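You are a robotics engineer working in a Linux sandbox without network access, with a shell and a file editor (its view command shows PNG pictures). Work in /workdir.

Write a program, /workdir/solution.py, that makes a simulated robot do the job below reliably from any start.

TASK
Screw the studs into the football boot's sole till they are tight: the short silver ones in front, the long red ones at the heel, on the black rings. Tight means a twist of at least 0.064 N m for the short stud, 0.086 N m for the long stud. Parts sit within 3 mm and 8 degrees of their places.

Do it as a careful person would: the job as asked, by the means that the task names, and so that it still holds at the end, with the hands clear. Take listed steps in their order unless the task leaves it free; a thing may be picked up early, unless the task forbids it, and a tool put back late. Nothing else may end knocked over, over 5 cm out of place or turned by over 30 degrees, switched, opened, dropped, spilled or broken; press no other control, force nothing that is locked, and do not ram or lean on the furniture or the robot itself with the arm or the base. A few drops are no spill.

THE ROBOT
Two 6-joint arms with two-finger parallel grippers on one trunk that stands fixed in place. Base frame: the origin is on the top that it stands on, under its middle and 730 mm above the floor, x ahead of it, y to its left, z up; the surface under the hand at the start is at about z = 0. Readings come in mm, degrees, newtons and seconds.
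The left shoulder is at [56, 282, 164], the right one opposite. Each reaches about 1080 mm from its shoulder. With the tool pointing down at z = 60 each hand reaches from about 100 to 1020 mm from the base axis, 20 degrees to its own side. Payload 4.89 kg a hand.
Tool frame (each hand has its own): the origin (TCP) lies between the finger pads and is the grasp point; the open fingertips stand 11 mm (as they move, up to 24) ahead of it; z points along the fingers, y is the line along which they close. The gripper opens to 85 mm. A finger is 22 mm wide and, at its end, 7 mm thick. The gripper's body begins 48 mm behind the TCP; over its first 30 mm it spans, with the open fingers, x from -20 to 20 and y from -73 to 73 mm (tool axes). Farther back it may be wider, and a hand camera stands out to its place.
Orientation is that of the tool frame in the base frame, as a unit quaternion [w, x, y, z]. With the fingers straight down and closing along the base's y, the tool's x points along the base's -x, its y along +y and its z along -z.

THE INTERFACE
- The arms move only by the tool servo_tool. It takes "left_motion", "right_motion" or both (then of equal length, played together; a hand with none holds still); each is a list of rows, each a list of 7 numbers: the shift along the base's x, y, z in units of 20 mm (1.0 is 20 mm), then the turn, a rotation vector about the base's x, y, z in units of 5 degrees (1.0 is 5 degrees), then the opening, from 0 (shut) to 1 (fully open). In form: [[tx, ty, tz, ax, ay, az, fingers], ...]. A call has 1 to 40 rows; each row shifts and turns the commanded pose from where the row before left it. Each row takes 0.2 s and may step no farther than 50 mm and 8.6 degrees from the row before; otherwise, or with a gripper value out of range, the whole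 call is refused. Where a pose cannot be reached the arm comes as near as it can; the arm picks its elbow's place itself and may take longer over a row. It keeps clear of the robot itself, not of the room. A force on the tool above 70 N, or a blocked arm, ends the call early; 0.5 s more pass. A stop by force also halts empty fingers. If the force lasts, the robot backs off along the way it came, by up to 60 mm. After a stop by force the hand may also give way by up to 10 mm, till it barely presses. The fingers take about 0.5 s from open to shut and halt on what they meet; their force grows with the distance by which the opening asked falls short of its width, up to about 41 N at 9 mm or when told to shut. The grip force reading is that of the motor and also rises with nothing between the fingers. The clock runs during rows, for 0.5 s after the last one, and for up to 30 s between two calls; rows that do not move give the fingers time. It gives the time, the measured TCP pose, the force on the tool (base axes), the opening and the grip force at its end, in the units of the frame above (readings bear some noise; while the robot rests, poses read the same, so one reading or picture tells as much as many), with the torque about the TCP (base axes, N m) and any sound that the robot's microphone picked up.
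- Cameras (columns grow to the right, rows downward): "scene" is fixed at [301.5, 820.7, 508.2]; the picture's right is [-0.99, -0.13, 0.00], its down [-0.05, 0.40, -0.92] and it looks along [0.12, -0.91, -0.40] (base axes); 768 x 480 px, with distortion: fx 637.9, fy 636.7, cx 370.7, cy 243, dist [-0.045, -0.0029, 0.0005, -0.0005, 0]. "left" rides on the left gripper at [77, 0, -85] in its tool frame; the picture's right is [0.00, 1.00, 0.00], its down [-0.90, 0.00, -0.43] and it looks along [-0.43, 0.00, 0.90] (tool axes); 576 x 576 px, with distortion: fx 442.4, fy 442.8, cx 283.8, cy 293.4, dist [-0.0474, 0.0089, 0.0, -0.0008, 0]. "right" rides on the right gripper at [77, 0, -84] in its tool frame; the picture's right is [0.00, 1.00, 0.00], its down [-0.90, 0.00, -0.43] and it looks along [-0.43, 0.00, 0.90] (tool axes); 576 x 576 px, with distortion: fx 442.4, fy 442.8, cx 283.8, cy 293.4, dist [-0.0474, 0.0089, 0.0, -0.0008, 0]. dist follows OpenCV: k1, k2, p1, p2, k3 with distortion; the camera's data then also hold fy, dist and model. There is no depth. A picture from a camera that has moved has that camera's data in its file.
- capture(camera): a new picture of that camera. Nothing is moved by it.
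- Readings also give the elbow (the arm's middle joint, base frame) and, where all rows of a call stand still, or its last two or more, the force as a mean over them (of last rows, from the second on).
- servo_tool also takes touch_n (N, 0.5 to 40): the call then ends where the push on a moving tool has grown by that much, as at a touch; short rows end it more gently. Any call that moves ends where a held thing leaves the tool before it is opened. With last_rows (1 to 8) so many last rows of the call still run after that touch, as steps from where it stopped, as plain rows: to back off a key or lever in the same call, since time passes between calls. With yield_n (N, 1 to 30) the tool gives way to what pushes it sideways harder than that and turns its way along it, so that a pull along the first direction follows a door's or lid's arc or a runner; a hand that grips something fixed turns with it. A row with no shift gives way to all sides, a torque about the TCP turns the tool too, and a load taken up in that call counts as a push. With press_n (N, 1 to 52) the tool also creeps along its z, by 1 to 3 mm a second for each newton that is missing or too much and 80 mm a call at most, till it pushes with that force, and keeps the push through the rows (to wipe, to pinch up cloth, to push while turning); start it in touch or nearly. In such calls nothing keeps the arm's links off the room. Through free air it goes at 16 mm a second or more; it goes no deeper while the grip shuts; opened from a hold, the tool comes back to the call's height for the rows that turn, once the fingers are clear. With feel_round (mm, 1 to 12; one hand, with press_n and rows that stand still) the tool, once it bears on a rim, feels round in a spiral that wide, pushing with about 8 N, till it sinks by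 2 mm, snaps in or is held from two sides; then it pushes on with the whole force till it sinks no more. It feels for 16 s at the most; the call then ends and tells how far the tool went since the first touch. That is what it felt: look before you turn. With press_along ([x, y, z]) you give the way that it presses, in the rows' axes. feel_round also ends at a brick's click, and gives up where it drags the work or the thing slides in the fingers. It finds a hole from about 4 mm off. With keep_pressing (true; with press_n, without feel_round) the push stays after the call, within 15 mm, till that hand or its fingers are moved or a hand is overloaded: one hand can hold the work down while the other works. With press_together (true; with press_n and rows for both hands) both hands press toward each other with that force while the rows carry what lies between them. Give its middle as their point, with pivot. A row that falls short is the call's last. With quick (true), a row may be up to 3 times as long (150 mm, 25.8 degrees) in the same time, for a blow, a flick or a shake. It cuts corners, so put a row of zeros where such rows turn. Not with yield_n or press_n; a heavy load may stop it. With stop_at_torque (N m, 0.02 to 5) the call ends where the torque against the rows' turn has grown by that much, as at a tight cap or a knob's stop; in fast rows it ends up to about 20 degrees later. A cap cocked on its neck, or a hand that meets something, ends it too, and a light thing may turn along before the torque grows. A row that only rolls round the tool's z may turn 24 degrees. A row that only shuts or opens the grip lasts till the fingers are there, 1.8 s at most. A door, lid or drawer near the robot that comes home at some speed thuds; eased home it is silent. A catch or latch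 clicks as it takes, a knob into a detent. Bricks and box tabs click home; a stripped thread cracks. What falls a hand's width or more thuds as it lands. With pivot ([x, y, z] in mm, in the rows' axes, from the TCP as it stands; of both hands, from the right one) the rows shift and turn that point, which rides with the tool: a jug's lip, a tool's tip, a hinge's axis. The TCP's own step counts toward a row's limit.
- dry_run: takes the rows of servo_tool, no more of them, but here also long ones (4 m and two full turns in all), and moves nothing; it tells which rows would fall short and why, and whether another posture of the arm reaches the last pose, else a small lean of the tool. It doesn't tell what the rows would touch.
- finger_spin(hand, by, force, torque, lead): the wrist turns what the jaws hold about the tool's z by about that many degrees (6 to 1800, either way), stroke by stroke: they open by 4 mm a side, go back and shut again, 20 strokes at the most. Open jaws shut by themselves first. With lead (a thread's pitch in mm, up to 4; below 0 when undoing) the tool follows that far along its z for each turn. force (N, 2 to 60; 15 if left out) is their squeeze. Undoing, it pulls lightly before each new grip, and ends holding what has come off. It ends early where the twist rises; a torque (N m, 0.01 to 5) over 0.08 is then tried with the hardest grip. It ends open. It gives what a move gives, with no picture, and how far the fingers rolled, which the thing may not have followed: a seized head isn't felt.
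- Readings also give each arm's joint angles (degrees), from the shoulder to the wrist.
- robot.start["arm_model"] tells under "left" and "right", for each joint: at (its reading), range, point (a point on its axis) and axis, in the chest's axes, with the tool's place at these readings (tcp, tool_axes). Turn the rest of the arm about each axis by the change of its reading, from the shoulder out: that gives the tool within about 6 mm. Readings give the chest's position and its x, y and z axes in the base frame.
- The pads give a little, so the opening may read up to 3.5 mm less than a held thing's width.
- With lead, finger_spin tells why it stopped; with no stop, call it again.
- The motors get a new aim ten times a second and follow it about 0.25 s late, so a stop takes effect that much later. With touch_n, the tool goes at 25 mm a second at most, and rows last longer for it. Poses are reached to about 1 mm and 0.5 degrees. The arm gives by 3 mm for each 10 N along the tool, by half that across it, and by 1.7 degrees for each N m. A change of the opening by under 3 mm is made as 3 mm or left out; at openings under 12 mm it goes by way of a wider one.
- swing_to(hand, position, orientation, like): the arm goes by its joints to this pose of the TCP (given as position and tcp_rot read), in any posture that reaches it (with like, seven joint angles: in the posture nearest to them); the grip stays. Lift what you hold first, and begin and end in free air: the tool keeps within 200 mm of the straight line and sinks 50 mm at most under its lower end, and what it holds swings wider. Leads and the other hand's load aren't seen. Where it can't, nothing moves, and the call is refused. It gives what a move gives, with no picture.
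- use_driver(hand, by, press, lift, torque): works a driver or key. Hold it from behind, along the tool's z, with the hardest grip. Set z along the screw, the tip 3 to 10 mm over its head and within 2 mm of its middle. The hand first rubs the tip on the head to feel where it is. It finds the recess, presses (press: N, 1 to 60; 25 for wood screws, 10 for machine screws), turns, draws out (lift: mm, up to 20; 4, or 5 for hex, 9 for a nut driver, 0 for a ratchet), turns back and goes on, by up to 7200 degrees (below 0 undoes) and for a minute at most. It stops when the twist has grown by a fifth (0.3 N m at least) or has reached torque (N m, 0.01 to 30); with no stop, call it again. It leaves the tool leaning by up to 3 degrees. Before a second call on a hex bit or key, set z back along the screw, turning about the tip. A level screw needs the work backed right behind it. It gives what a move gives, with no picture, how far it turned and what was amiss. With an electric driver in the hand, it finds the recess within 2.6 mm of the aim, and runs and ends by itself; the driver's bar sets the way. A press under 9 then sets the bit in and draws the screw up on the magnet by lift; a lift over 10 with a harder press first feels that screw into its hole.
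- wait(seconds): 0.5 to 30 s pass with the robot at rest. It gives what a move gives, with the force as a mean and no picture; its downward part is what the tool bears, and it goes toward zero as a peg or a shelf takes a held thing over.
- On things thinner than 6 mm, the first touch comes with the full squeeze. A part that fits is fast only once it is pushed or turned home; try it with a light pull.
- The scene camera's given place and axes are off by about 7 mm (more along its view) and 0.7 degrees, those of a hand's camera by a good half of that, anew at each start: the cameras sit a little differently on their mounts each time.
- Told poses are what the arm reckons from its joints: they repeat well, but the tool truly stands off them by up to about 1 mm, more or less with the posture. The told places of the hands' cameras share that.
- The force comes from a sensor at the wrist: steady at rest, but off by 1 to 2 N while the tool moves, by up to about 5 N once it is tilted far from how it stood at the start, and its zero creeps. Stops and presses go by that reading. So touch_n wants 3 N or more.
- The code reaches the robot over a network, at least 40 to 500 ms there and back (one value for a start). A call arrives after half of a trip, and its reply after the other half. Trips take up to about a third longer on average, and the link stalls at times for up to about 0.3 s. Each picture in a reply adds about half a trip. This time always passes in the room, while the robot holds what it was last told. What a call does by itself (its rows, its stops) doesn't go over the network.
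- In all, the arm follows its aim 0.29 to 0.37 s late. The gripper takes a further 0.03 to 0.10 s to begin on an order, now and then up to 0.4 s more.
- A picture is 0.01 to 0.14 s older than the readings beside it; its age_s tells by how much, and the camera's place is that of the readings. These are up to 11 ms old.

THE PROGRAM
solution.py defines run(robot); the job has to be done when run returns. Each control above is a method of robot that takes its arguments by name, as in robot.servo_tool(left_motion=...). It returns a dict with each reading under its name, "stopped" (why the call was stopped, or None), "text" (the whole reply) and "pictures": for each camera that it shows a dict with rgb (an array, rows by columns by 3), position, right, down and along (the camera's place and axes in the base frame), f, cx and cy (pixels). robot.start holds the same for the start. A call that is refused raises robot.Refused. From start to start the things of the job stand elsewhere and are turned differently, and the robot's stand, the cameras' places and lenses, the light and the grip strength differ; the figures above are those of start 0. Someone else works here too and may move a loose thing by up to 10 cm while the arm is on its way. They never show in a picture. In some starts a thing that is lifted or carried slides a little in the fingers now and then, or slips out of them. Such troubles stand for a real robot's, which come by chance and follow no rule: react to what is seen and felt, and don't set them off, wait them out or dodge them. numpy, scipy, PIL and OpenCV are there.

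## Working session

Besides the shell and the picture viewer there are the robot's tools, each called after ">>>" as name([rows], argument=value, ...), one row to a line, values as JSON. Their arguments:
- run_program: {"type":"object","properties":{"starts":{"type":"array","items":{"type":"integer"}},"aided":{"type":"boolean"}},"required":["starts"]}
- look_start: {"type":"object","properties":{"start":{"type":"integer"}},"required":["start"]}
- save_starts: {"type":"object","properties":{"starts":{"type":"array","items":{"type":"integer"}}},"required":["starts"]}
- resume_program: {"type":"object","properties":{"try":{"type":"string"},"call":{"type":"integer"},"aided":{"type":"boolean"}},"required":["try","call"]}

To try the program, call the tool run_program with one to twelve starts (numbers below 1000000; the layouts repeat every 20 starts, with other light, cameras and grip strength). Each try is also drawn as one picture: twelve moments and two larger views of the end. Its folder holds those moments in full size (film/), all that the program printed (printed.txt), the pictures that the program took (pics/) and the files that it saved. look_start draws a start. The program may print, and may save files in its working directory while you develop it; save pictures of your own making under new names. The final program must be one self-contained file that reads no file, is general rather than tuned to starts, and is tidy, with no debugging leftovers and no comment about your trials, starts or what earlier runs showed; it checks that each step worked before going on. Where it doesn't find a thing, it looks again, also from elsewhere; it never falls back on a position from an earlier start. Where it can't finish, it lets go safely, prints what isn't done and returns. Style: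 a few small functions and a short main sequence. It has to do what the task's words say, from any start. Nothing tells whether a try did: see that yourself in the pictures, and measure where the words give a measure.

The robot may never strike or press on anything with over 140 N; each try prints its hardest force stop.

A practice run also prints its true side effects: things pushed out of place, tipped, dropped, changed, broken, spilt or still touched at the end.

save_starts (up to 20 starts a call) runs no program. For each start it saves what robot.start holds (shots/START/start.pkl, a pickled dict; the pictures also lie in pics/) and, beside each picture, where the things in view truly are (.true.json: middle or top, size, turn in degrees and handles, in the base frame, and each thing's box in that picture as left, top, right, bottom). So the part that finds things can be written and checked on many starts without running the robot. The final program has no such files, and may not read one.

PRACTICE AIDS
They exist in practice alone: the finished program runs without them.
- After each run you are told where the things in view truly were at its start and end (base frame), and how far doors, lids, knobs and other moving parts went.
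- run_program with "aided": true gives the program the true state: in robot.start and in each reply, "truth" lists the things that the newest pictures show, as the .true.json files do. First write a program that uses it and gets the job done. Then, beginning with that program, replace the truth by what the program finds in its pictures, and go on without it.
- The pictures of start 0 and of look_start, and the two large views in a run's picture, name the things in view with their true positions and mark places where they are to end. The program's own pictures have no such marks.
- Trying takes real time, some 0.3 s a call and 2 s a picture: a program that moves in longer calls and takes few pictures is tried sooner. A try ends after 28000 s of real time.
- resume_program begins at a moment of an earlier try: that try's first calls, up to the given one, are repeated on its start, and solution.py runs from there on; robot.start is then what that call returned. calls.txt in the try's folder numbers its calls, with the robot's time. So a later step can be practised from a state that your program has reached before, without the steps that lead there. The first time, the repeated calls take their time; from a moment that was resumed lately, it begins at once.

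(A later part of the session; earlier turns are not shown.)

```bash
cd /workdir; cat tmp/core.py
```

```text
"""Lays the spacer rings on a football boot's heel sockets and screws in its studs till they are tight.

The right hand works and sees by its own camera; the left arm is folded out of its way.
Lengths are in mm, angles in degrees, places in the base frame.
"""
from collections import namedtuple

import cv2
import numpy as np
from scipy.ndimage import map_coordinates
from scipy.optimize import least_squares
from scipy.spatial.transform import Rotation as Rot

UP = np.array([0.0, 0.0, 1.0])
STILL = np.zeros(3)
TIPS = 24.5  # the nearly shut fingertips stand this far ahead of the TCP
TRAVEL_Z = 190.0  # a TCP this high carries a stud clear of the studded sole
WORK_YAW = 75.0  # turns the gripper's narrow side to the boot and its camera away from it
SOLE_Z = 112.0
BLOCK_Z = 16.0
BLOCK_SIZE = np.array([170.0, 100.0])
# The sockets' mouths in the boot's frame (x toward the toe): two at the heel, four in front.
SOCKETS = np.array([[-94, 22.5, 114.6], [-94, -22.5, 114.6], [22, 29, 112], [22, -29, 112], [76, 24, 112], [76, -32, 112]])

Kind = namedtuple('Kind', 'name width grip_z seat_z twist')
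RING = Kind('spacer ring', 22, 42.5, SOLE_Z, 0)
LONG = Kind('long stud', 16, 41.8, SOLE_Z + 4, 0.086)
SHORT = Kind('short stud', 16, 41.8, SOLE_Z, 0.064)
Part = namedtuple('Part', 'kind middle corner')
STEPS = [(RING, 0), (RING, 1), (LONG, 0), (LONG, 1), (SHORT, 2), (SHORT, 3), (SHORT, 4), (SHORT, 5)]


class Trouble(Exception):
    """A step did not work."""


def spin(angle):
    return Rot.from_euler('z', angle, degrees=True)


def attitude(yaw, tilt=0):
    """The tool pointing down, leant over its closing line (camera side up) and then turned about the vertical."""
    return Rot.from_euler('ZY', [yaw, tilt + 180], degrees=True)


def wrap(angle, period=360):
    return (angle + period / 2) % period - period / 2


def bearing(vector):
    return np.degrees(np.arctan2(vector[1], vector[0]))


def gap(a, b):
    return np.hypot(a[0] - b[0], a[1] - b[1])


def above(point, z):
    return np.array([point[0], point[1], z], float)


class Hand:
    """One arm with its gripper and camera."""

    def __init__(self, robot, side):
        self.robot, self.side, self.reply = robot, side, robot.start
        self.opening = 85
        self.mount = None  # the camera's place and rotation vector in the tool frame

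    def read(self, name):
        return np.array(self.reply[f'{self.side}_{name}'], float)

    @property
    def position(self):
        return self.read('position')

    @property
    def rotation(self):
        return Rot.from_quat(np.roll(self.read('tcp_rot'), -1))

    @property
    def wrist(self):
        return self.read('joint angles')[-1]

    @property
    def yaw(self):
        unwound = self.read('joint angles')[0] - self.wrist
        return unwound + wrap(bearing(self.rotation.apply([0, 1, 0])) - 90 - unwound)

    @property
    def tilt(self):
        along = (spin(-self.yaw) * self.rotation).apply(UP)
        return np.degrees(np.arctan2(-along[0], -along[2]))

    def rows(self, steps, opening=None):
        fingers = (self.opening if opening is None else opening) / 85
        return [[*map(float, np.r_[shift / 20, turn / 5]), fingers] for shift, turn in steps]

    def rests(self, count, opening=None):
        return self.rows([(STILL, STILL)] * count, opening)

    def rolls(self, angle, step, opening=None):
        """Rows that turn the tool about its axis, clockwise from above."""
        count = int(abs(angle) / step) + 1
        return self.rows([(STILL, -UP * angle / count)] * count, opening)

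    def play(self, rows, **options):
        """Runs the rows and tells why they were stopped, if they were."""
        for first in range(0, len(rows), 40):
            self.reply = self.robot.servo_tool(**{f'{self.side}_motion': rows[first:first + 40]}, **options)
            if self.reply['stopped']:
                return self.reply['stopped']
        return None

    def move(self, *stops, yaw=None, tilt=0, step=45, rest=1, **options):
        """Takes the TCP through the stops in straight lines, turning to yaw and tilt on the way."""
        begin = np.array([self.yaw, self.tilt])
        end = np.array([begin[0] if yaw is None else yaw, tilt])
        corners = np.array([self.position, *stops], float)
        lengths = np.linalg.norm(np.diff(corners, axis=0), axis=1) + 1e-6
        counts = np.ceil(np.maximum(lengths / step, lengths / lengths.sum() * np.linalg.norm(end - begin) / 7.5))
        way = np.concatenate([corners[:1]] + [np.linspace(a, b, int(n) + 1)[1:] for a, b, n in zip(corners, corners[1:], counts)])
        turns = [self.rotation] + [attitude(*angles) for angles in np.linspace(begin, end, len(way))[1:]]
        turns = [(b * a.inv()).as_rotvec(degrees=True) for a, b in zip(turns, turns[1:])]
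        return self.play(self.rows(zip(np.diff(way, axis=0), turns)) + self.rests(rest), **options)

    def travel(self, goal, yaw):
        """Goes to goal by way of a height that clears the boot."""
        z = max(TRAVEL_Z, goal[2])
        stops = [above(self.position, z)] if self.position[2] < TRAVEL_Z - 30 else []
        self.move(*stops, above(goal, z), goal, yaw=yaw, rest=2)

    def grip(self, opening):
        self.opening = opening
        self.play(self.rests(3))

    def holds(self, kind):
        return abs(self.read('opening') - kind.width) < 1.2

    def look(self):
        picture = self.robot.capture(camera=self.side)['pictures'][self.side]
        if self.mount is None:
            axes = Rot.from_matrix(np.array([picture[k] for k in ('right', 'down', 'along')]).T)
            back = self.rotation.inv()
            self.mount = np.r_[back.apply(picture['position'] - self.position), (back * axes).as_rotvec()]
        return View(picture, self.position, self.rotation).set_mount(self.mount)

    def look_down(self, spot, z, yaw, ahead=0):
        """A picture with the TCP at height z and the camera over spot, or that far short of it."""
        self.travel(above(spot + spin(yaw).apply([77 - ahead, 0, 0]), z), yaw)
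        return self.look()


class View:
    """A picture of a hand's camera, with the geometry that ties its pixels to places."""

    def __init__(self, picture, tcp, tool):
        self.rgb = picture['rgb'].astype(np.float32)
        self.lens = np.array([[picture['f'], 0, picture['cx']], [0, picture['fy'], picture['cy']], [0, 0, 1.0]])
        self.dist = np.array(picture['dist'], float)
        self.tcp, self.tool = tcp, tool
        self.place = self.axes = None

    def set_mount(self, mount):
        self.place = self.tcp + self.tool.apply(mount[:3])
        self.axes = (self.tool * Rot.from_rotvec(mount[3:])).as_matrix()
        return self

    def pixel(self, points):
        q = (points - self.place) @ self.axes
        x, y = (np.clip(q[..., i] / np.maximum(q[..., 2], 1), -1.2, 1.2) for i in (0, 1))
        k1, k2, p1, p2, k3 = self.dist
        r = x * x + y * y
        g = 1 + r * (k1 + r * (k2 + r * k3))
        bent = np.stack([x * g + 2 * p1 * x * y + p2 * (r + 2 * x * x), y * g + p1 * (r + 2 * y * y) + 2 * p2 * x * y], -1)
        return bent * np.diag(self.lens)[:2] + self.lens[:2, 2]

    def ahead(self, z):
        """Where the middle of the picture's part above the fingers meets the level z."""
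        ray = self.axes @ [0, -0.14, 1]
        return self.place + ray * (z - self.place[2]) / ray[2]

    def plan(self, centre, half, res):
        """The picture laid flat on the level through centre, and the place of each of its cells."""
        steps = np.arange(-half, half + res / 2, res)
        x, y = np.meshgrid(steps, steps)
        cells = np.stack([x, y, 0 * x], -1) + centre
        uv = self.pixel(cells).astype(np.float32)
        return cv2.remap(self.rgb, uv[..., 0], uv[..., 1], cv2.INTER_LINEAR), cells


# ---- Reading pictures

def channels(rgb):
    return np.moveaxis(cv2.GaussianBlur(rgb, (0, 0), 1), -1, 0)


def lime(rgb):
    r, g, b = channels(rgb)
    return (g > 0.94 * r) & (b < 0.72 * g) & (g > 45)


def blue(rgb):
    r, g, b = channels(rgb)
    tint = (b - r) / (b + r + 6)
    rough = (tint > 0.17) & (b > 1.15 * g)
    return tint > 0.66 * np.percentile(tint[rough], 70) if rough.any() else rough


def morph(mask, operation, size):
    disc = cv2.getStructuringElement(cv2.MORPH_ELLIPSE, (int(size) | 1,) * 2)
    return cv2.morphologyEx(mask.astype(np.uint8), operation, disc) > 0


def regions(mask, least):
    """The mask's connected parts of at least that many cells, the largest first."""
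    _, labels, stats, _ = cv2.connectedComponentsWithStats(mask.astype(np.uint8), connectivity=4)
    return [labels == i for i in np.argsort(-stats[1:, 4]) + 1 if stats[i, 4] >= least]


def hull(mask):
    filled = np.zeros(mask.shape, np.uint8)
    return cv2.fillConvexPoly(filled, cv2.convexHull(cv2.findNonZero(mask.astype(np.uint8))), 1) > 0


def sole_in(view):
    """The middle of the lime sole and, if its toe and heel both show on either side of the strap, its heading."""
    flat, cells = view.plan(view.ahead(SOLE_Z), 300, 1.5)
    solid = morph(morph(lime(flat), cv2.MORPH_CLOSE, 3), cv2.MORPH_OPEN, 5)
    patches = [(cells[hull(m)].mean(0), hull(m).sum() * 1.5 ** 2) for m in regions(solid, 1500)]
    for toe, toe_area in patches:
        for heel, heel_area in patches:
            if 11500 < toe_area < 16000 and 4800 < heel_area < 7500 and 125 < gap(toe, heel) < 146:
                return (toe + heel) / 2, bearing(toe - heel)
    return (patches[0][0], None) if patches else (None, None)


def bore_near(view, guess, reach):
    """The middle of the dark bore in a brass socket within reach of guess, or None."""
    flat, cells = view.plan(guess, reach + 5, 0.2)
    r = np.hypot(*np.mgrid[-20:21, -20:21]).astype(np.float32) * 0.2
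    score = cv2.matchTemplate(flat[..., 0] - flat[..., 2], np.clip(r - 2.2, 0, 0.6), cv2.TM_CCOEFF_NORMED, mask=np.float32(r < 3.9))
    score = np.nan_to_num(score, nan=0, posinf=0, neginf=0)
    if score.max() < 0.6:
        return None
    centre = cells[20:, 20:][np.unravel_index(score.argmax(), score.shape)].copy()
    spokes = spin(np.arange(0, 360, 7.5)[:, None]).apply([1, 0, 0])
    radii = np.arange(1.4, 3.6, 0.05)
    brass = cv2.GaussianBlur(view.rgb[..., 0] - view.rgb[..., 2], (0, 0), 0.7)
    for _ in range(2):
        uv = view.pixel(centre + spokes[:, None] * radii[:, None])
        slope = np.gradient(map_coordinates(brass, [uv[..., 1], uv[..., 0]], order=1), axis=1)
        weight = np.clip(slope - 0.5 * slope.max(1, keepdims=True), 1e-9, None)
        edge = weight @ radii / weight.sum(1)
        circle = least_squares(lambda x: spokes[:, :2] @ x[:2] + x[2] - edge, [0, 0, 2.5], loss='soft_l1', f_scale=0.15)
        centre[:2] += circle.x[:2]
    return centre


def ring_near(view, guess, reach):
    """The middle of the best dark ring within reach of guess, at its height, and how well it matches (up to 1)."""
    flat, cells = view.plan(guess, reach + 14, 0.5)
    r = np.hypot(*np.mgrid[-28:29, -28:29]).astype(np.float32) * 0.5
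    colour = flat.max(-1) - flat.min(-1) + 0.3 * flat.max(-1)
    score = cv2.matchTemplate(colour, np.float32((r > 11) | (r < 6)), cv2.TM_CCOEFF_NORMED, mask=np.float32((r < 14) & (r > 3.5)))
    score = np.nan_to_num(score, nan=0, posinf=0, neginf=0)
    return cells[28:, 28:][np.unravel_index(score.argmax(), score.shape)], score.max()


def parts_on(flat, cells, block):
    """The rings and studs that stand out from a blue patch of a plan."""
    res = gap(cells[0, 0], cells[0, 1])
    parts = []
    for blob in regions(morph(hull(block) & ~block, cv2.MORPH_OPEN, 3 / res), 150 / res ** 2):
        spots = cells[hull(blob)]
        if len(spots) * res ** 2 < 620:
            r, g, _ = np.median(flat[blob], 0)
            middle = spots.mean(0)
            hollow = blue(flat)[np.linalg.norm(cells - middle, axis=-1) < 2.5].mean() > 0.5
            corner = np.degrees(np.angle(np.sum(((spots - middle) @ [1, 1j, 0]) ** 6))) / 6
            parts.append(Part(LONG if r > 1.7 * g else RING if hollow else SHORT, middle, corner))
    return parts


def part_near(view, kind, spot, reach):
    """The part of that kind that stands in the block within reach of spot, or None."""
    flat, cells = view.plan(spot, reach + 28, 0.25)
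    parts = [p for block in regions(blue(flat), 8000)[:1] for p in parts_on(flat, cells, block)]
    return next((p for p in parts if p.kind is kind and gap(p.middle, spot) < reach), None)


def block_in(view):
    """The middle of the blue stud block and, if all of it shows, its heading and its parts."""
    flat, cells = view.plan(view.ahead(25), 280, 0.7)
    patches = regions(blue(flat), 4000)
    for patch in patches:
        middle, size, angle = cv2.minAreaRect(cells[patch][:, :2].astype(np.float32))
        if np.all(abs(np.sort(size)[::-1] - BLOCK_SIZE) < 12) and patch.sum() * 0.7 ** 2 > 0.7 * BLOCK_SIZE.prod():
            return above(middle, BLOCK_Z), angle + 90 * (size[0] < size[1]), parts_on(flat, cells, patch)
    bluest = max(patches, key=lambda patch: flat[patch][:, 2].mean() / flat[patch][:, 1].mean(), default=None)
    return None if bluest is None else cells[bluest].mean(0), None, []


# ---- Finding the boot and the block

def sockets_of(boot):
    return spin(boot[2]).apply(SOCKETS) + above(boot, 0)


def find_boot(hand):
    """The boot's x, y and heading, to a few mm."""
    for spot in [(310, 190), (250, 80), (420, 250), (200, 280), (420, 50), (330, -80)]:
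        spot, yaw = above(spot, SOLE_Z), 0
        for _ in range(3):
            middle, heading = sole_in(hand.look_down(spot, 310, yaw, 90))
            if middle is None:
                break
            if heading is not None and gap(middle, spot) < 20:
                return np.r_[(middle + spin(heading).apply([18.5, 0, 0]))[:2], heading + 1]
            spot, yaw = middle, yaw + 60 if heading is None else wrap(heading + 90, 180)
    raise Trouble('the boot is not to be seen')


def calibrate(hand, boot):
    """Fits the camera's mount and the boot's place to the front sockets, seen from all round. None if they don't agree."""
    told, mount, seen = hand.mount, hand.mount, []
    toe = sockets_of(boot)[2:].mean(0)

    def misfit(x):
        errors = [view.set_mount(x[:6]).pixel(sockets_of(x[6:])[k]) - uv for view, k, uv in seen]
        return np.concatenate(errors + [(x[:6] - told) / [20, 20, 20, .03, .03, .03]])

    for yaw, z in (-100, 230), (0, 260), (110, 230), (120, 175), (10, 175), (-100, 175):
        hand.move(above(toe, z), yaw=yaw, rest=2)
        view = hand.look().set_mount(mount)
        bores = {k: bore_near(view, sockets_of(boot)[k], 14 if len(seen) < 8 else 6) for k in range(2, 6)}
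        seen += [(view, k, view.pixel(bore)) for k, bore in bores.items() if bore is not None]
        fit = least_squares(misfit, np.r_[mount, boot], loss='soft_l1', f_scale=0.5, x_scale=[1, 1, 1, .01, .01, .01, 1, 1, 1])
        mount, boot = fit.x[:6], fit.x[6:]
    if len(seen) < 18 or np.percentile(abs(fit.fun), 90) > 0.8:
        return None
    hand.mount = mount
    return boot


def find_block(hand, last=None):
    """The block's x, y and heading, and the parts that stand in it."""
    for spot in [(300, -125) if last is None else last, (300, -250), (420, -125), (200, -100), (330, 20)]:
        spot = above(spot, BLOCK_Z)
        for yaw in WORK_YAW, 0, 120:
            spot, heading, parts = block_in(hand.look_down(spot, 280, yaw, 75))
            if spot is None:
                break
            if heading is not None:
                return np.r_[spot[:2], heading], parts
    raise Trouble('the stud block is not to be seen')


class Bench:
    """What is known of the things on the table."""

    def __init__(self, hand):
        for _ in range(3):
            self.boot = calibrate(hand, find_boot(hand))
            if self.boot is not None:
                self.block, self.parts = find_block(hand)
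                return
        raise Trouble("the boot's sockets are not to be seen")


# ---- Taking and fitting a part

def take_from_block(hand, bench, kind):
    """Grips a part that stands in the block and tells how far its axis is off the TCP's, along the tool's x."""
    hand.opening = kind.width + 14
    for _ in range(4):
        part = next((p for p in bench.parts if p.kind is kind), None)
        seen = part and part_near(hand.look_down(part.middle, 165, WORK_YAW), kind, part.middle, 6)
        if seen:
            yaw = WORK_YAW + (0 if kind is RING else wrap(seen.corner - WORK_YAW, 60))
            hand.move(above(seen.middle, 150), above(seen.middle, 72), yaw=yaw, rest=2)
            if part_near(hand.look(), kind, seen.middle, 4):
                hand.move(above(seen.middle, 62), rest=0)
                if not hand.move(above(seen.middle, kind.grip_z), step=5, touch_n=5) or hand.position[2] < kind.grip_z + 1.5:
                    hand.grip(0)
                    if hand.holds(kind):
                        bench.parts = [p for p in bench.parts if p is not part]
                        offset = hand.rotation.inv().apply(above(seen.middle - hand.position, 0))[0]
                        hand.move(hand.position + 12 * UP, step=6, rest=0)
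                        return offset
                    hand.grip(kind.width + 14)
        bench.block, bench.parts = find_block(hand, bench.block)
    raise Trouble(f'no {kind.name} could be taken')


def aim(hand, bench, kind, number, offset, z):
    """Brings the held part over a socket with the TCP at height z, and tells where the socket is."""
    yaw = hand.yaw
    for _ in range(3):
        expected = sockets_of(bench.boot)[number]
        hand.travel(above(expected, 178), yaw)
        if not hand.holds(kind):
            raise Trouble(f'the {kind.name} slipped out of the fingers')
        socket = bore_near(hand.look(), expected, 9)
        if socket is not None:
            bench.boot[:2] += (socket - expected)[:2]
            goal = above(socket - hand.rotation.apply([offset, 0, 0]), z)
            hand.move(goal, step=12)
            if gap(hand.position, goal) > 0.6:
                hand.move(goal)
            return socket
        bench.boot = find_boot(hand)
    raise Trouble('the socket is not to be seen')


def lay_ring(hand, bench, number, offset):
    socket = aim(hand, bench, RING, number, offset, SOLE_Z + TIPS + 10)
    hand.move(above(hand.position, SOLE_Z + TIPS + 1.2), step=3, touch_n=4)
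    hand.grip(RING.width + 8)
    hand.move(above(hand.position, 180), step=15, rest=2)
    middle, match = ring_near(hand.look(), above(socket, SOLE_Z + 4), 8)
    if match < 0.6 or gap(middle, socket) > 1.8:
        raise Trouble('the ring is not round its socket')


def caught(hand):
    """Tells by a light pull whether the held stud is in its thread."""
    z = hand.position[2]
    hand.play(hand.rows([(2 * UP, STILL)] * 2) + hand.rests(2))
    return hand.position[2] - z < 1 and hand.read('wrist_force')[2] < -2


def start_thread(hand, bench, kind, number, offset):
    """Sets the held stud into its socket and turns it till the thread has it. Tells where the socket is."""
    yaw = hand.yaw
    for attempt in range(3):
        socket = aim(hand, bench, kind, number, offset, kind.seat_z + TIPS + 16)
        hand.play(hand.rests(7), press_n=5)
        if attempt:
            hand.play(hand.rests(3), press_n=6, feel_round=3)
        hand.play(hand.rolls(165 - hand.wrist, 14), press_n=4)
        if not hand.holds(kind):
            raise Trouble(f'the {kind.name} slipped out of the fingers')
        if caught(hand):
            return socket
        hand.move(above(hand.position, 178))
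        hand.move(hand.position, yaw=yaw)
    raise Trouble('the thread does not catch')


def regrip(hand, kind):
    """Lets go of the stud, winds the wrist back by whole flats and grips again."""
    loose = kind.width + 10
    back = 60 * ((hand.wrist + 150) // 60)
    hand.opening = 0
    hand.play(hand.rests(2, loose) + hand.rolls(-back, 23.5, loose) + hand.rests(1, loose) + hand.rests(3))
    if not hand.holds(kind):
        raise Trouble(f'the {kind.name} is not between the fingers')


def snug(hand, kind):
    """Turns on in small steps while the twist stays up, and tells whether it reached well over what is tight."""
    slack = 0
    while slack < 3:
        if hand.wrist > 168:
            regrip(hand, kind)
        hand.play(hand.rolls(4, 5) + hand.rests(2))
        twist = hand.read('torque')[2]
        if twist > kind.twist + 0.07:
            return True
        slack += twist < 0.03
    return False


def screw_in(hand, bench, kind, number, offset):
    socket = start_thread(hand, bench, kind, number, offset)
    hand.grip(kind.width + 10)
    hand.move(above(socket, kind.seat_z + TIPS + 2.2), step=4, rest=0)
    turned = 0
    while turned < 2700:
        regrip(hand, kind)
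        begin = hand.wrist
        stopped = hand.play(hand.rolls(165 - begin, 23.5 if turned < 1100 else 12), stop_at_torque=0.06)
        turned += hand.wrist - begin
        if stopped and snug(hand, kind):
            hand.grip(kind.width + 10)
            hand.move(above(hand.position, 180), step=20, rest=0)
            return
    raise Trouble(f'the {kind.name} does not get tight')


def fit(hand, bench, kind, number):
    offset = take_from_block(hand, bench, kind)
    if kind is RING:
        lay_ring(hand, bench, number, offset)
    else:
        screw_in(hand, bench, kind, number, offset)


def fold_away(left):
    """Draws the left arm in and turns it toward the trunk, high over the table."""
    base = above(left.robot.start['arm_model']['left']['point'][0], 0)
    heading = left.read('joint angles')[0]
    here = spin(heading).apply(left.position - base)
    folded = np.array([200, here[1], 620])
    way = [base + spin(-heading).apply(p) for p in np.linspace(here, folded, 14)]
    way += [base + spin(-a).apply(folded) for a in np.linspace(heading, 55, 11)[1:]]
    left.play(left.rows((shift, STILL) for shift in np.diff(way, axis=0)) + left.rests(1))


def run(robot):
    fold_away(Hand(robot, 'left'))
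    hand = Hand(robot, 'right')
    hand.move(above(hand.position, 350), [330, -100, 330], yaw=0)
    bench = Bench(hand)
    for kind, number in STEPS:
        try:
            fit(hand, bench, kind, number)
        except Trouble as trouble:
            print(f'Not done: {kind.name} at socket {number + 1}: {trouble}')
            hand.grip(40)
    hand.move(above(hand.position, 280))
```

```bash
cd /workdir; cat tmp/debug.py; ls; ls runs
```

```text
# ---- development instrumentation
import pickle, sys, traceback
np.set_printoptions(precision=2, suppress=True, linewidth=220)
V = open('verbose.txt', 'w'); LOG = []; CALLS = [0]
def note(*a): print(*a, file=V, flush=True)
_play, _look, _run = Hand.play, Hand.look, run
def who(depth=2):
    f = sys._getframe(depth); names = []
    while f and f.f_code.co_name not in ('run', '<module>'):
        if f.f_code.co_name not in ('wrapped', 'play', 'look', '<lambda>'): names.append(f.f_code.co_name)
        f = f.f_back
    return '<'.join(names[:3])
def play(self, rows, **o):
    r = _play(self, rows, **o); l = self.reply; k = self.side
    extra = [x[:110] for x in l['text'].split('\n') if not x.startswith(('left_', 'right_', 'chest', 'time', 'right joints', 'left joints', 'head pan'))]
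    note(f"  #{CALLS[0]} t{l['time']} {who()} n{len(rows)} {o or ''} {l[k+'_position']} y{self.yaw:.1f} p{self.tilt:.1f} F{l[k+'_wrist_force']} Tz {l[k+'_torque'][2]} op {l[k+'_opening']} {l[k+'_finger_force']} j6 {self.wrist}", extra or '')
    return r
class Spy:
    def __init__(s, r): s._r = r; s.start = r.start; s.last = None; s.Refused = r.Refused
    def __getattr__(s, n):
        f = getattr(s._r, n)
        def g(**k):
            CALLS[0] += 1; s.last = f(**k); return s.last
        return g
def look(self):
    v = _look(self); r = self.robot.last; T = r.get('truth') or []
    P = dict(r['pictures'][self.side]); P['rgb'] = cv2.imencode('.png', P['rgb'])[1]
    LOG.append(dict(tag=who(), call=CALLS[0], pic=P, p=self.position, q=self.rotation.as_quat(), mount=self.mount, truth=T, op=float(self.read('opening'))))
    near = [f"{t['name']} {self.rotation.inv().apply(t['centre'] - self.position)} tilt {t['tilt']}" for t in T if t['name'] in ('short stud', 'long stud', 'spacer ring') and np.linalg.norm(t['centre'] - self.position) < 34]
    note(f'  #{CALLS[0]} LOOK {len(LOG) - 1} {who()}', near or '')
    return v
Hand.play, Hand.look = play, look
def trace(name, loud=False):
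    f = globals().get(name)
    if f is None: return
    def wrapped(*a, **k):
        try: r = f(*a, **k)
        except Trouble as e:
            note(f'TROUBLE {name}: {e}')
            if loud: print(f'#{CALLS[0]} {name} trouble: {e}')
            raise
        note(f'{name} ->', ' '.join(str(r).split())[:200]); return r
    globals()[name] = wrapped
for n in ('find_boot calibrate find_block part_near ring_near aim caught snug take_from_block start_thread sole_in find_loose stand_up').split(): trace(n)
trace('fit', True)
def run(robot):
    try: _run(Spy(robot))
    finally: pickle.dump(LOG, open('log.pkl', 'wb'))
pics
runs
shots
solution.py
start0
tmp
002_start0
003_start0
004_start0
004_start2
004_start6
004_start9
005_start0
006_start0
007_start0
008_start0
009_start0
010_start0
011_start0
012_start21
012_start22
012_start23
012_start24
012_start25
012_start27
012_start28
012_start30
013_start22
013_start23
013_start24
013_start25
013_start31
013_start32
013_start33
013_start34
014_start21
014_start27
014_start28
014_start33
014_start35
015_start40
015_start41
015_start47
015_start48
015_start50
015_start53
```

>>> run_program(starts=[61,69,71,78,75,62,63,64], aided=true)

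```text
start 61: the program ran to its end; ended at 726 s after 270 calls; force stops 0; side effects: none; picture: runs/016_start61/film.png
truly, at the start (base frame, mm): boot cradle middle [294.0, 213.0, 58.0], turned -33.0 degrees; spacer ring middle [280.0, -165.0, 26.0], turned -86.0 degrees; spacer ring middle [328.0, -162.0, 26.0], turned -86.0 degrees; short stud middle [271.0, -36.0, 20.0], turned -86.0 degrees; short stud middle [319.0, -32.0, 20.0], turned -86.0 degrees; short stud middle [274.0, -80.0, 20.0], turned -86.0 degrees; short stud middle [322.0, -76.0, 20.0], turned -86.0 degrees; long stud middle [277.0, -124.0, 22.0], turned -86.0 degrees; long stud middle [325.0, -120.0, 22.0], turned -86.0 degrees; boot stud leaflet middle [596.0, 71.0, 133.0], turned -93.0 degrees; pink t-shirt middle [649.0, 463.0, 46.0], its own corners (two of the hem, then the upper outer ends) [[747.0, 421.0, 2.0], [715.0, 440.0, 2.0], [746.0, 503.0, 31.0], [744.0, 489.0, 4.0]], the middle of its top edge [590.0, 485.0, 79.0], 12% lying open; stud block middle [299.0, -98.0, 14.0], turned -86.0 degrees
truly, at the end (base frame, mm): boot cradle middle [294.0, 213.0, 58.0], turned -33.0 degrees; spacer ring middle [228.0, 282.0, 114.0], turned -85.0 degrees; spacer ring middle [203.0, 245.0, 114.0], turned -85.0 degrees; short stud middle [371.0, 191.0, 116.0], turned -86.0 degrees; short stud middle [328.0, 225.0, 116.0], turned -86.0 degrees; short stud middle [297.0, 176.0, 116.0], turned -87.0 degrees; short stud middle [341.0, 144.0, 116.0], turned -86.0 degrees; long stud middle [228.0, 283.0, 122.0], turned -87.0 degrees; long stud middle [203.0, 245.0, 122.0], turned -84.0 degrees; boot stud leaflet middle [596.0, 71.0, 133.0], turned -93.0 degrees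; stud block middle [298.0, -98.0, 14.0], turned -86.0 degrees
#160 fit trouble: the short stud is not between the fingers
Not done: short stud at socket 3: the short stud is not between the fingers

start 69: the program ran to its end; ended at 780 s after 272 calls; force stops 0; side effects: none; picture: runs/016_start69/film.png
truly, at the start (base frame, mm): boot cradle middle [273.0, 216.0, 58.0], turned -61.0 degrees; spacer ring middle [271.0, -216.0, 26.0], turned -90.0 degrees; spacer ring middle [319.0, -216.0, 26.0], turned -90.0 degrees; short stud middle [271.0, -86.0, 20.0], turned -90.0 degrees; short stud middle [271.0, -130.0, 20.0], turned -90.0 degrees; short stud middle [319.0, -130.0, 20.0], turned -90.0 degrees; long stud middle [271.0, -174.0, 22.0], turned -90.0 degrees; long stud middle [319.0, -174.0, 22.0], turned -90.0 degrees; boot stud leaflet middle [604.0, 1.0, 133.0], turned -92.0 degrees; stud block middle [295.0, -150.0, 14.0], turned -90.0 degrees; pink t-shirt middle [649.0, 413.0, 46.0], its own corners (two of the hem, then the upper outer ends) [[747.0, 371.0, 2.0], [715.0, 390.0, 2.0], [746.0, 453.0, 31.0], [744.0, 439.0, 4.0]], the middle of its top edge [590.0, 435.0, 79.0], 12% lying open
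truly, at the end (base frame, mm): boot cradle middle [273.0, 216.0, 58.0], turned -61.0 degrees; spacer ring middle [247.0, 309.0, 114.0], turned -90.0 degrees; spacer ring middle [208.0, 286.0, 114.0], turned -91.0 degrees; short stud middle [258.0, 182.0, 116.0], turned -89.0 degrees; short stud middle [331.0, 161.0, 116.0], turned -90.0 degrees; short stud middle [309.0, 210.0, 116.0], turned -93.0 degrees; short stud middle [282.0, 134.0, 116.0], turned -83.0 degrees; long stud middle [247.0, 309.0, 122.0], turned -93.0 degrees; long stud middle [207.0, 287.0, 122.0], turned -94.0 degrees; stud block middle [295.0, -150.0, 14.0], turned -90.0 degrees; boot stud leaflet middle [604.0, 1.0, 133.0], turned -92.0 degrees
#270 fit trouble: the short stud is not between the fingers
Not done: short stud at socket 6: the short stud is not between the fingers

start 71: the program ran to its end; ended at 814 s after 300 calls; force stops 0; side effects: none; picture: runs/016_start71/film.png
truly, at the start (base frame, mm): boot cradle middle [213.0, 211.0, 58.0], turned -126.0 degrees; spacer ring middle [221.0, -166.0, 26.0], turned -90.0 degrees; spacer ring middle [269.0, -166.0, 26.0], turned -90.0 degrees; short stud middle [221.0, -36.0, 20.0], turned -90.0 degrees; short stud middle [269.0, -36.0, 20.0], turned -90.0 degrees; short stud middle [221.0, -80.0, 20.0], turned -90.0 degrees; short stud middle [269.0, -80.0, 20.0], turned -90.0 degrees; long stud middle [221.0, -124.0, 22.0], turned -90.0 degrees; long stud middle [269.0, -124.0, 22.0], turned -90.0 degrees; boot stud leaflet middle [604.0, 56.0, 133.0], turned -85.0 degrees; pink t-shirt middle [599.0, 464.0, 46.0], its own corners (two of the hem, then the upper outer ends) [[697.0, 421.0, 2.0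], [665.0, 440.0, 2.0], [696.0, 503.0, 31.0], [694.0, 489.0, 4.0]], the middle of its top edge [540.0, 485.0, 79.0], 12% lying open; stud block middle [245.0, -100.0, 14.0], turned -90.0 degrees
truly, at the end (base frame, mm): boot cradle middle [212.0, 210.0, 58.0], turned -126.0 degrees; spacer ring middle [285.0, 273.0, 114.0], turned -90.0 degrees; spacer ring middle [249.0, 299.0, 114.0], turned -112.0 degrees; short stud middle [141.0, 168.0, 116.0], turned -90.0 degrees; short stud middle [222.0, 175.0, 116.0], turned -119.0 degrees; short stud middle [175.0, 210.0, 116.0], turned -88.0 degrees; short stud middle [186.0, 135.0, 116.0], turned -165.0 degrees; long stud middle [286.0, 273.0, 122.0], turned -142.0 degrees; long stud middle [249.0, 299.0, 122.0], turned -174.0 degrees; stud block middle [248.0, -101.0, 14.0], turned -91.0 degrees
#193 fit trouble: the short stud is not between the fingers
Not done: short stud at socket 4: the short stud is not between the fingers

start 78: the program ran to its end; ended at 771 s after 289 calls; force stops 0; side effects: none; picture: runs/016_start78/film.png
truly, at the start (base frame, mm): boot cradle middle [237.0, 183.0, 58.0], turned -13.0 degrees; spacer ring middle [313.0, -165.0, 26.0], turned -90.0 degrees; short stud middle [264.0, -35.0, 20.0], turned -90.0 degrees; short stud middle [312.0, -35.0, 20.0], turned -90.0 degrees; short stud middle [264.0, -79.0, 20.0], turned -90.0 degrees; short stud middle [312.0, -79.0, 20.0], turned -90.0 degrees; long stud middle [264.0, -123.0, 22.0], turned -90.0 degrees; long stud middle [312.0, -123.0, 22.0], turned -90.0 degrees; boot stud leaflet middle [559.0, 75.0, 133.0], turned -97.0 degrees; pink t-shirt middle [649.0, 464.0, 46.0], its own corners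 (two of the hem, then the upper outer ends) [[747.0, 421.0, 2.0], [715.0, 440.0, 2.0], [745.0, 503.0, 31.0], [744.0, 490.0, 4.0]], the middle of its top edge [590.0, 485.0, 79.0], 12% lying open
truly, at the end (base frame, mm): boot cradle middle [237.0, 182.0, 58.0], turned -13.0 degrees; spacer ring middle [150.0, 225.0, 114.0], turned -90.0 degrees; spacer ring middle [140.0, 181.0, 114.0], turned -90.0 degrees; short stud middle [252.0, 149.0, 116.0], turned -90.0 degrees; short stud middle [265.0, 206.0, 116.0], turned -90.0 degrees; short stud middle [304.0, 134.0, 116.0], turned -90.0 degrees; short stud middle [316.0, 189.0, 116.0], turned -89.0 degrees; long stud middle [150.0, 225.0, 122.0], turned -88.0 degrees; long stud middle [140.0, 181.0, 122.0], turned -90.0 degrees; boot stud leaflet middle [559.0, 75.0, 133.0], turned -97.0 degrees; stud block middle [288.0, -99.0, 14.0], turned -90.0 degrees
#249 fit trouble: the short stud is not between the fingers
Not done: short stud at socket 5: the short stud is not between the fingers

start 75: the program ran to its end; ended at 810 s after 276 calls; force stops 0; side effects: none; picture: runs/016_start75/film.png
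truly, at the start (base frame, mm): boot cradle middle [256.0, 76.0, 58.0], turned -3.0 degrees; spacer ring middle [221.0, -216.0, 26.0], turned -90.0 degrees; spacer ring middle [269.0, -216.0, 26.0], turned -90.0 degrees; short stud middle [221.0, -86.0, 20.0], turned -90.0 degrees; short stud middle [269.0, -86.0, 20.0], turned -90.0 degrees; short stud middle [221.0, -130.0, 20.0], turned -90.0 degrees; short stud middle [269.0, -130.0, 20.0], turned -90.0 degrees; long stud middle [221.0, -174.0, 22.0], turned -90.0 degrees; long stud middle [269.0, -174.0, 22.0], turned -90.0 degrees; boot stud leaflet middle [548.0, -35.0, 133.0], turned -101.0 degrees
truly, at the end (base frame, mm): boot cradle middle [256.0, 75.0, 58.0], turned -3.0 degrees; short stud middle [333.0, 95.0, 116.0], turned -90.0 degrees; short stud middle [279.0, 103.0, 116.0], turned -94.0 degrees; short stud middle [276.0, 45.0, 116.0], turned -131.0 degrees; short stud middle [330.0, 39.0, 116.0], turned -90.0 degrees; boot stud leaflet middle [548.0, -35.0, 133.0], turned -101.0 degrees; stud block middle [245.0, -150.0, 14.0], turned -90.0 degrees

start 62: the program ran to its end; ended at 842 s after 272 calls; force stops 0; side effects: none; picture: runs/016_start62/film.png
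truly, at the start (base frame, mm): boot cradle middle [380.0, 192.0, 58.0], turned 92.0 degrees; spacer ring middle [321.0, -216.0, 26.0], turned -90.0 degrees; spacer ring middle [369.0, -216.0, 26.0], turned -90.0 degrees; short stud middle [321.0, -86.0, 20.0], turned -90.0 degrees; short stud middle [369.0, -86.0, 20.0], turned -90.0 degrees; short stud middle [321.0, -130.0, 20.0], turned -90.0 degrees; short stud middle [369.0, -130.0, 20.0], turned -90.0 degrees; long stud middle [321.0, -174.0, 22.0], turned -90.0 degrees; long stud middle [369.0, -174.0, 22.0], turned -90.0 degrees; boot stud leaflet middle [629.0, -19.0, 133.0], turned -72.0 degrees; pink t-shirt middle [699.0, 413.0, 46.0], its own corners (two of the hem, then the upper outer ends) [[797.0, 371.0, 2.0], [765.0, 389.0, 2.0], [796.0, 453.0, 31.0], [794.0, 439.0, 4.0]], the middle of its top edge [640.0, 435.0, 79.0], 12% lying open; stud block middle [345.0, -150.0, 14.0], turned -90.0 degrees
truly, at the end (base frame, mm): boot cradle middle [381.0, 191.0, 58.0], turned 92.0 degrees; spacer ring middle [361.0, 96.0, 114.0], turned -91.0 degrees; spacer ring middle [406.0, 98.0, 114.0], turned -91.0 degrees; short stud middle [355.0, 266.0, 116.0], turned -89.0 degrees; short stud middle [351.0, 212.0, 116.0], turned -89.0 degrees; short stud middle [409.0, 214.0, 116.0], turned -90.0 degrees; short stud middle [411.0, 268.0, 117.0], turned 98.0 degrees; long stud middle [406.0, 97.0, 122.0], turned -91.0 degrees; long stud middle [361.0, 96.0, 122.0], turned -92.0 degrees; pink t-shirt middle [699.0, 413.0, 46.0], its own corners (two of the hem, then the upper outer ends) [[797.0, 371.0, 2.0], [765.0, 389.0, 2.0], [796.0, 453.0, 31.0], [794.0, 439.0, 4.0]], the middle of its top edge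 [640.0, 435.0, 79.0], 12% lying open; boot stud leaflet middle [629.0, -19.0, 133.0], turned -72.0 degrees
#270 fit trouble: the short stud is not between the fingers
Not done: short stud at socket 6: the short stud is not between the fingers

start 63: the program ran to its end; ended at 781 s after 273 calls; force stops 0; side effects: none; picture: runs/016_start63/film.png
truly, at the start (base frame, mm): boot cradle middle [307.0, 187.0, 58.0], turned -140.0 degrees; spacer ring middle [321.0, -166.0, 26.0], turned -90.0 degrees; spacer ring middle [369.0, -166.0, 26.0], turned -90.0 degrees; short stud middle [321.0, -36.0, 20.0], turned -90.0 degrees; short stud middle [369.0, -36.0, 20.0], turned -90.0 degrees; short stud middle [321.0, -80.0, 20.0], turned -90.0 degrees; short stud middle [369.0, -80.0, 20.0], turned -90.0 degrees; long stud middle [321.0, -124.0, 22.0], turned -90.0 degrees; long stud middle [369.0, -124.0, 22.0], turned -90.0 degrees; boot stud leaflet middle [673.0, -18.0, 133.0], turned -86.0 degrees; pink t-shirt middle [699.0, 463.0, 46.0], its own corners (two of the hem, then the upper outer ends) [[797.0, 421.0, 2.0], [765.0, 439.0, 2.0], [796.0, 503.0, 31.0], [794.0, 489.0, 4.0]], the middle of its top edge [640.0, 485.0, 79.0], 12% lying open
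truly, at the end (base frame, mm): boot cradle middle [307.0, 186.0, 58.0], turned -141.0 degrees; spacer ring middle [394.0, 229.0, 114.0], turned -91.0 degrees; spacer ring middle [365.0, 264.0, 114.0], turned -91.0 degrees; short stud middle [263.0, 120.0, 116.0], turned -90.0 degrees; short stud middle [308.0, 150.0, 116.0], turned -90.0 degrees; short stud middle [271.0, 195.0, 116.0], turned -90.0 degrees; short stud middle [228.0, 163.0, 116.0], turned -90.0 degrees; long stud middle [365.0, 264.0, 122.0], turned -87.0 degrees; long stud middle [393.0, 229.0, 122.0], turned -92.0 degrees; stud block middle [345.0, -100.0, 14.0], turned -90.0 degrees

start 64: the program ran to its end; ended at 762 s after 286 calls; force stops 0; side effects: none; picture: runs/016_start64/film.png
truly, at the start (base frame, mm): boot cradle middle [307.0, 191.0, 58.0], turned -144.0 degrees; spacer ring middle [330.0, -165.0, 26.0], turned -90.0 degrees; spacer ring middle [378.0, -165.0, 26.0], turned -90.0 degrees; short stud middle [378.0, -35.0, 20.0], turned -90.0 degrees; short stud middle [330.0, -79.0, 20.0], turned -90.0 degrees; short stud middle [378.0, -79.0, 20.0], turned -90.0 degrees; long stud middle [330.0, -123.0, 22.0], turned -90.0 degrees; long stud middle [378.0, -123.0, 22.0], turned -90.0 degrees; boot stud leaflet middle [615.0, 33.0, 133.0], turned -100.0 degrees; stud block middle [354.0, -99.0, 14.0], turned -90.0 degrees; pink t-shirt middle [699.0, 463.0, 46.0], its own corners (two of the hem, then the upper outer ends) [[797.0, 421.0, 2.0], [765.0, 439.0, 2.0], [796.0, 503.0, 31.0], [794.0, 489.0, 4.0]], the middle of its top edge [640.0, 485.0, 79.0], 12% lying open
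truly, at the end (base frame, mm): boot cradle middle [306.0, 190.0, 58.0], turned -145.0 degrees; spacer ring middle [396.0, 226.0, 114.0], turned -90.0 degrees; spacer ring middle [369.0, 263.0, 114.0], turned -91.0 degrees; short stud middle [271.0, 201.0, 116.0], turned -90.0 degrees; short stud middle [305.0, 154.0, 116.0], turned -90.0 degrees; short stud middle [225.0, 172.0, 116.0], turned -86.0 degrees; short stud middle [258.0, 126.0, 116.0], turned -90.0 degrees; long stud middle [369.0, 263.0, 122.0], turned -87.0 degrees; long stud middle [396.0, 226.0, 122.0], turned -95.0 degrees; stud block middle [354.0, -99.0, 14.0], turned -90.0 degrees
```

```bash
cd /workdir; ls runs/016_start61; grep -n -B22 -A3 "TROUBLE" runs/016_start61/verbose.txt | cut -c1-220
```

```text
calls.txt
film
film.png
log.pkl
pics
printed.txt
solution.py
verbose.txt
179-  #140 t331.7 regrip<screw_in<fit n19  [329.2, 225.4, 142.3] y191.4 p0.1 F[0.5, -3.0, 1.6] Tz 0.02 op 15.9 41.1 j6 -135.0 
180-  #141 t336.1 screw_in<fit n13 {'stop_at_torque': 0.06} [328.4, 226.1, 141.6] y-108.8 p-0.0 F[0.1, 0.3, -2.2] Tz 0.0 op 15.9 40.5 j6 165.2 
181-  #142 t341.4 regrip<screw_in<fit n19  [329.2, 225.3, 143.5] y191.5 p-0.0 F[0.8, -3.6, 0.7] Tz 0.03 op 15.9 40.4 j6 -135.1 
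182-  #143 t345.9 screw_in<fit n13 {'stop_at_torque': 0.06} [328.6, 225.9, 143.0] y-108.8 p-0.0 F[0.6, -4.5, 3.6] Tz 0.02 op 15.9 40.7 j6 165.2 
183-  #144 t351.4 regrip<screw_in<fit n19  [328.8, 225.4, 142.2] y191.2 p0.2 F[-0.3, -5.1, 1.3] Tz 0.01 op 15.9 40.8 j6 -134.8 
184-  #145 t355.1 screw_in<fit n13 {'stop_at_torque': 0.06} [328.3, 225.6, 141.6] y-108.7 p-0.1 F[1.4, -3.6, -0.4] Tz 0.03 op 15.9 40.3 j6 165.1 
185-  #146 t360.2 regrip<screw_in<fit n19  [328.6, 225.5, 142.7] y191.7 p0.1 F[1.2, -4.6, 0.6] Tz 0.02 op 15.9 40.9 j6 -135.2 
186-  #147 t366.1 screw_in<fit n26 {'stop_at_torque': 0.06} [328.5, 225.8, 141.8] y-108.7 p-0.3 F[1.1, -2.3, 0.4] Tz 0.04 op 15.9 40.7 j6 165.2 
187-  #148 t371.5 regrip<screw_in<fit n19  [328.6, 225.6, 142.0] y191.2 p0.1 F[0.0, -4.6, 1.4] Tz 0.01 op 15.9 40.1 j6 -134.7 
188-  #149 t377.9 screw_in<fit n25 {'stop_at_torque': 0.06} [328.5, 225.5, 141.3] y-108.3 p-0.1 F[1.9, -3.1, 0.2] Tz 0.03 op 15.9 41.5 j6 164.7 
189-  #150 t383.1 regrip<screw_in<fit n19  [329.1, 225.7, 142.5] y191.8 p0.1 F[0.5, -4.5, 0.8] Tz 0.02 op 15.9 41.0 j6 -135.3 
190-  #151 t387.1 screw_in<fit n26 {'stop_at_torque': 0.06} [328.0, 225.1, 143.6] y12.5 p0.3 F[1.1, -1.3, 3.7] Tz -0.05 op 14.4 40.2 j6 43.8 ['stopped in row 18 (right hand): the torque grew by the amount asked; the comm
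191-  #152 t388.4 snug<screw_in<fit n3  [328.0, 225.2, 144.2] y9.1 p0.3 F[-0.3, -1.0, 4.8] Tz 0.05 op 14.1 40.4 j6 47.2 
192-  #153 t389.6 snug<screw_in<fit n3  [328.0, 225.1, 144.3] y5.2 p0.2 F[-0.1, -1.7, 4.5] Tz 0.07 op 14.1 40.6 j6 51.1 
193-  #154 t390.9 snug<screw_in<fit n3  [328.1, 225.4, 146.4] y1.0 p0.0 F[-1.2, -1.3, 9.3] Tz -0.01 op 11.8 40.9 j6 55.5 
194-  #155 t392.1 snug<screw_in<fit n3  [328.1, 225.3, 146.8] y-2.9 p-0.0 F[-1.7, -2.3, 9.5] Tz -0.01 op 11.5 40.8 j6 59.3 
195-  #156 t393.4 snug<screw_in<fit n3  [328.3, 225.4, 147.7] y-7.2 p0.2 F[-1.6, -3.0, 12.0] Tz 0.04 op 10.7 40.7 j6 63.6 
196-  #157 t394.7 snug<screw_in<fit n3  [328.3, 225.3, 148.0] y-10.8 p0.1 F[-0.9, -3.0, 11.4] Tz 0.06 op 10.4 41.3 j6 67.2 
197-  #158 t395.9 snug<screw_in<fit n3  [328.1, 225.0, 149.6] y-14.9 p0.3 F[-1.7, -2.7, 15.6] Tz 0.03 op 0.0 30.9 j6 71.3 
198-  #159 t397.3 snug<screw_in<fit n3  [327.9, 225.5, 149.7] y-18.8 p0.2 F[0.5, 0.4, 0.9] Tz 0.02 op 0.0 33.1 j6 75.2 ['stopped in row 3 (right hand): the held thing left the tool; the commanded pose is now the measured
199-snug -> False
200-  #160 t401.4 regrip<screw_in<fit n14  [328.0, 225.4, 149.7] y161.0 p0.2 F[-0.1, -0.3, 1.5] Tz 0.01 op 0.0 32.6 j6 -104.6 ['stopped in row 14 (right hand): the held thing left the tool; the commanded pose is now the 
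201:TROUBLE fit: the short stud is not between the fingers
202-  #161 t403.0 grip n3  [328.0, 225.4, 149.7] y161.0 p0.2 F[0.0, 0.1, -0.3] Tz 0.02 op 40.0 0.0 j6 -104.6 
203-  #162 t406.4 move<travel<look_down n14  [294.4, -5.3, 165.2] y75.0 p-0.4 F[-0.3, -0.1, 0.3] Tz 0.03 op 30.0 0.1 j6 -31.0 
204-  #163 LOOK 26 look_down<take_from_block<fit 
```

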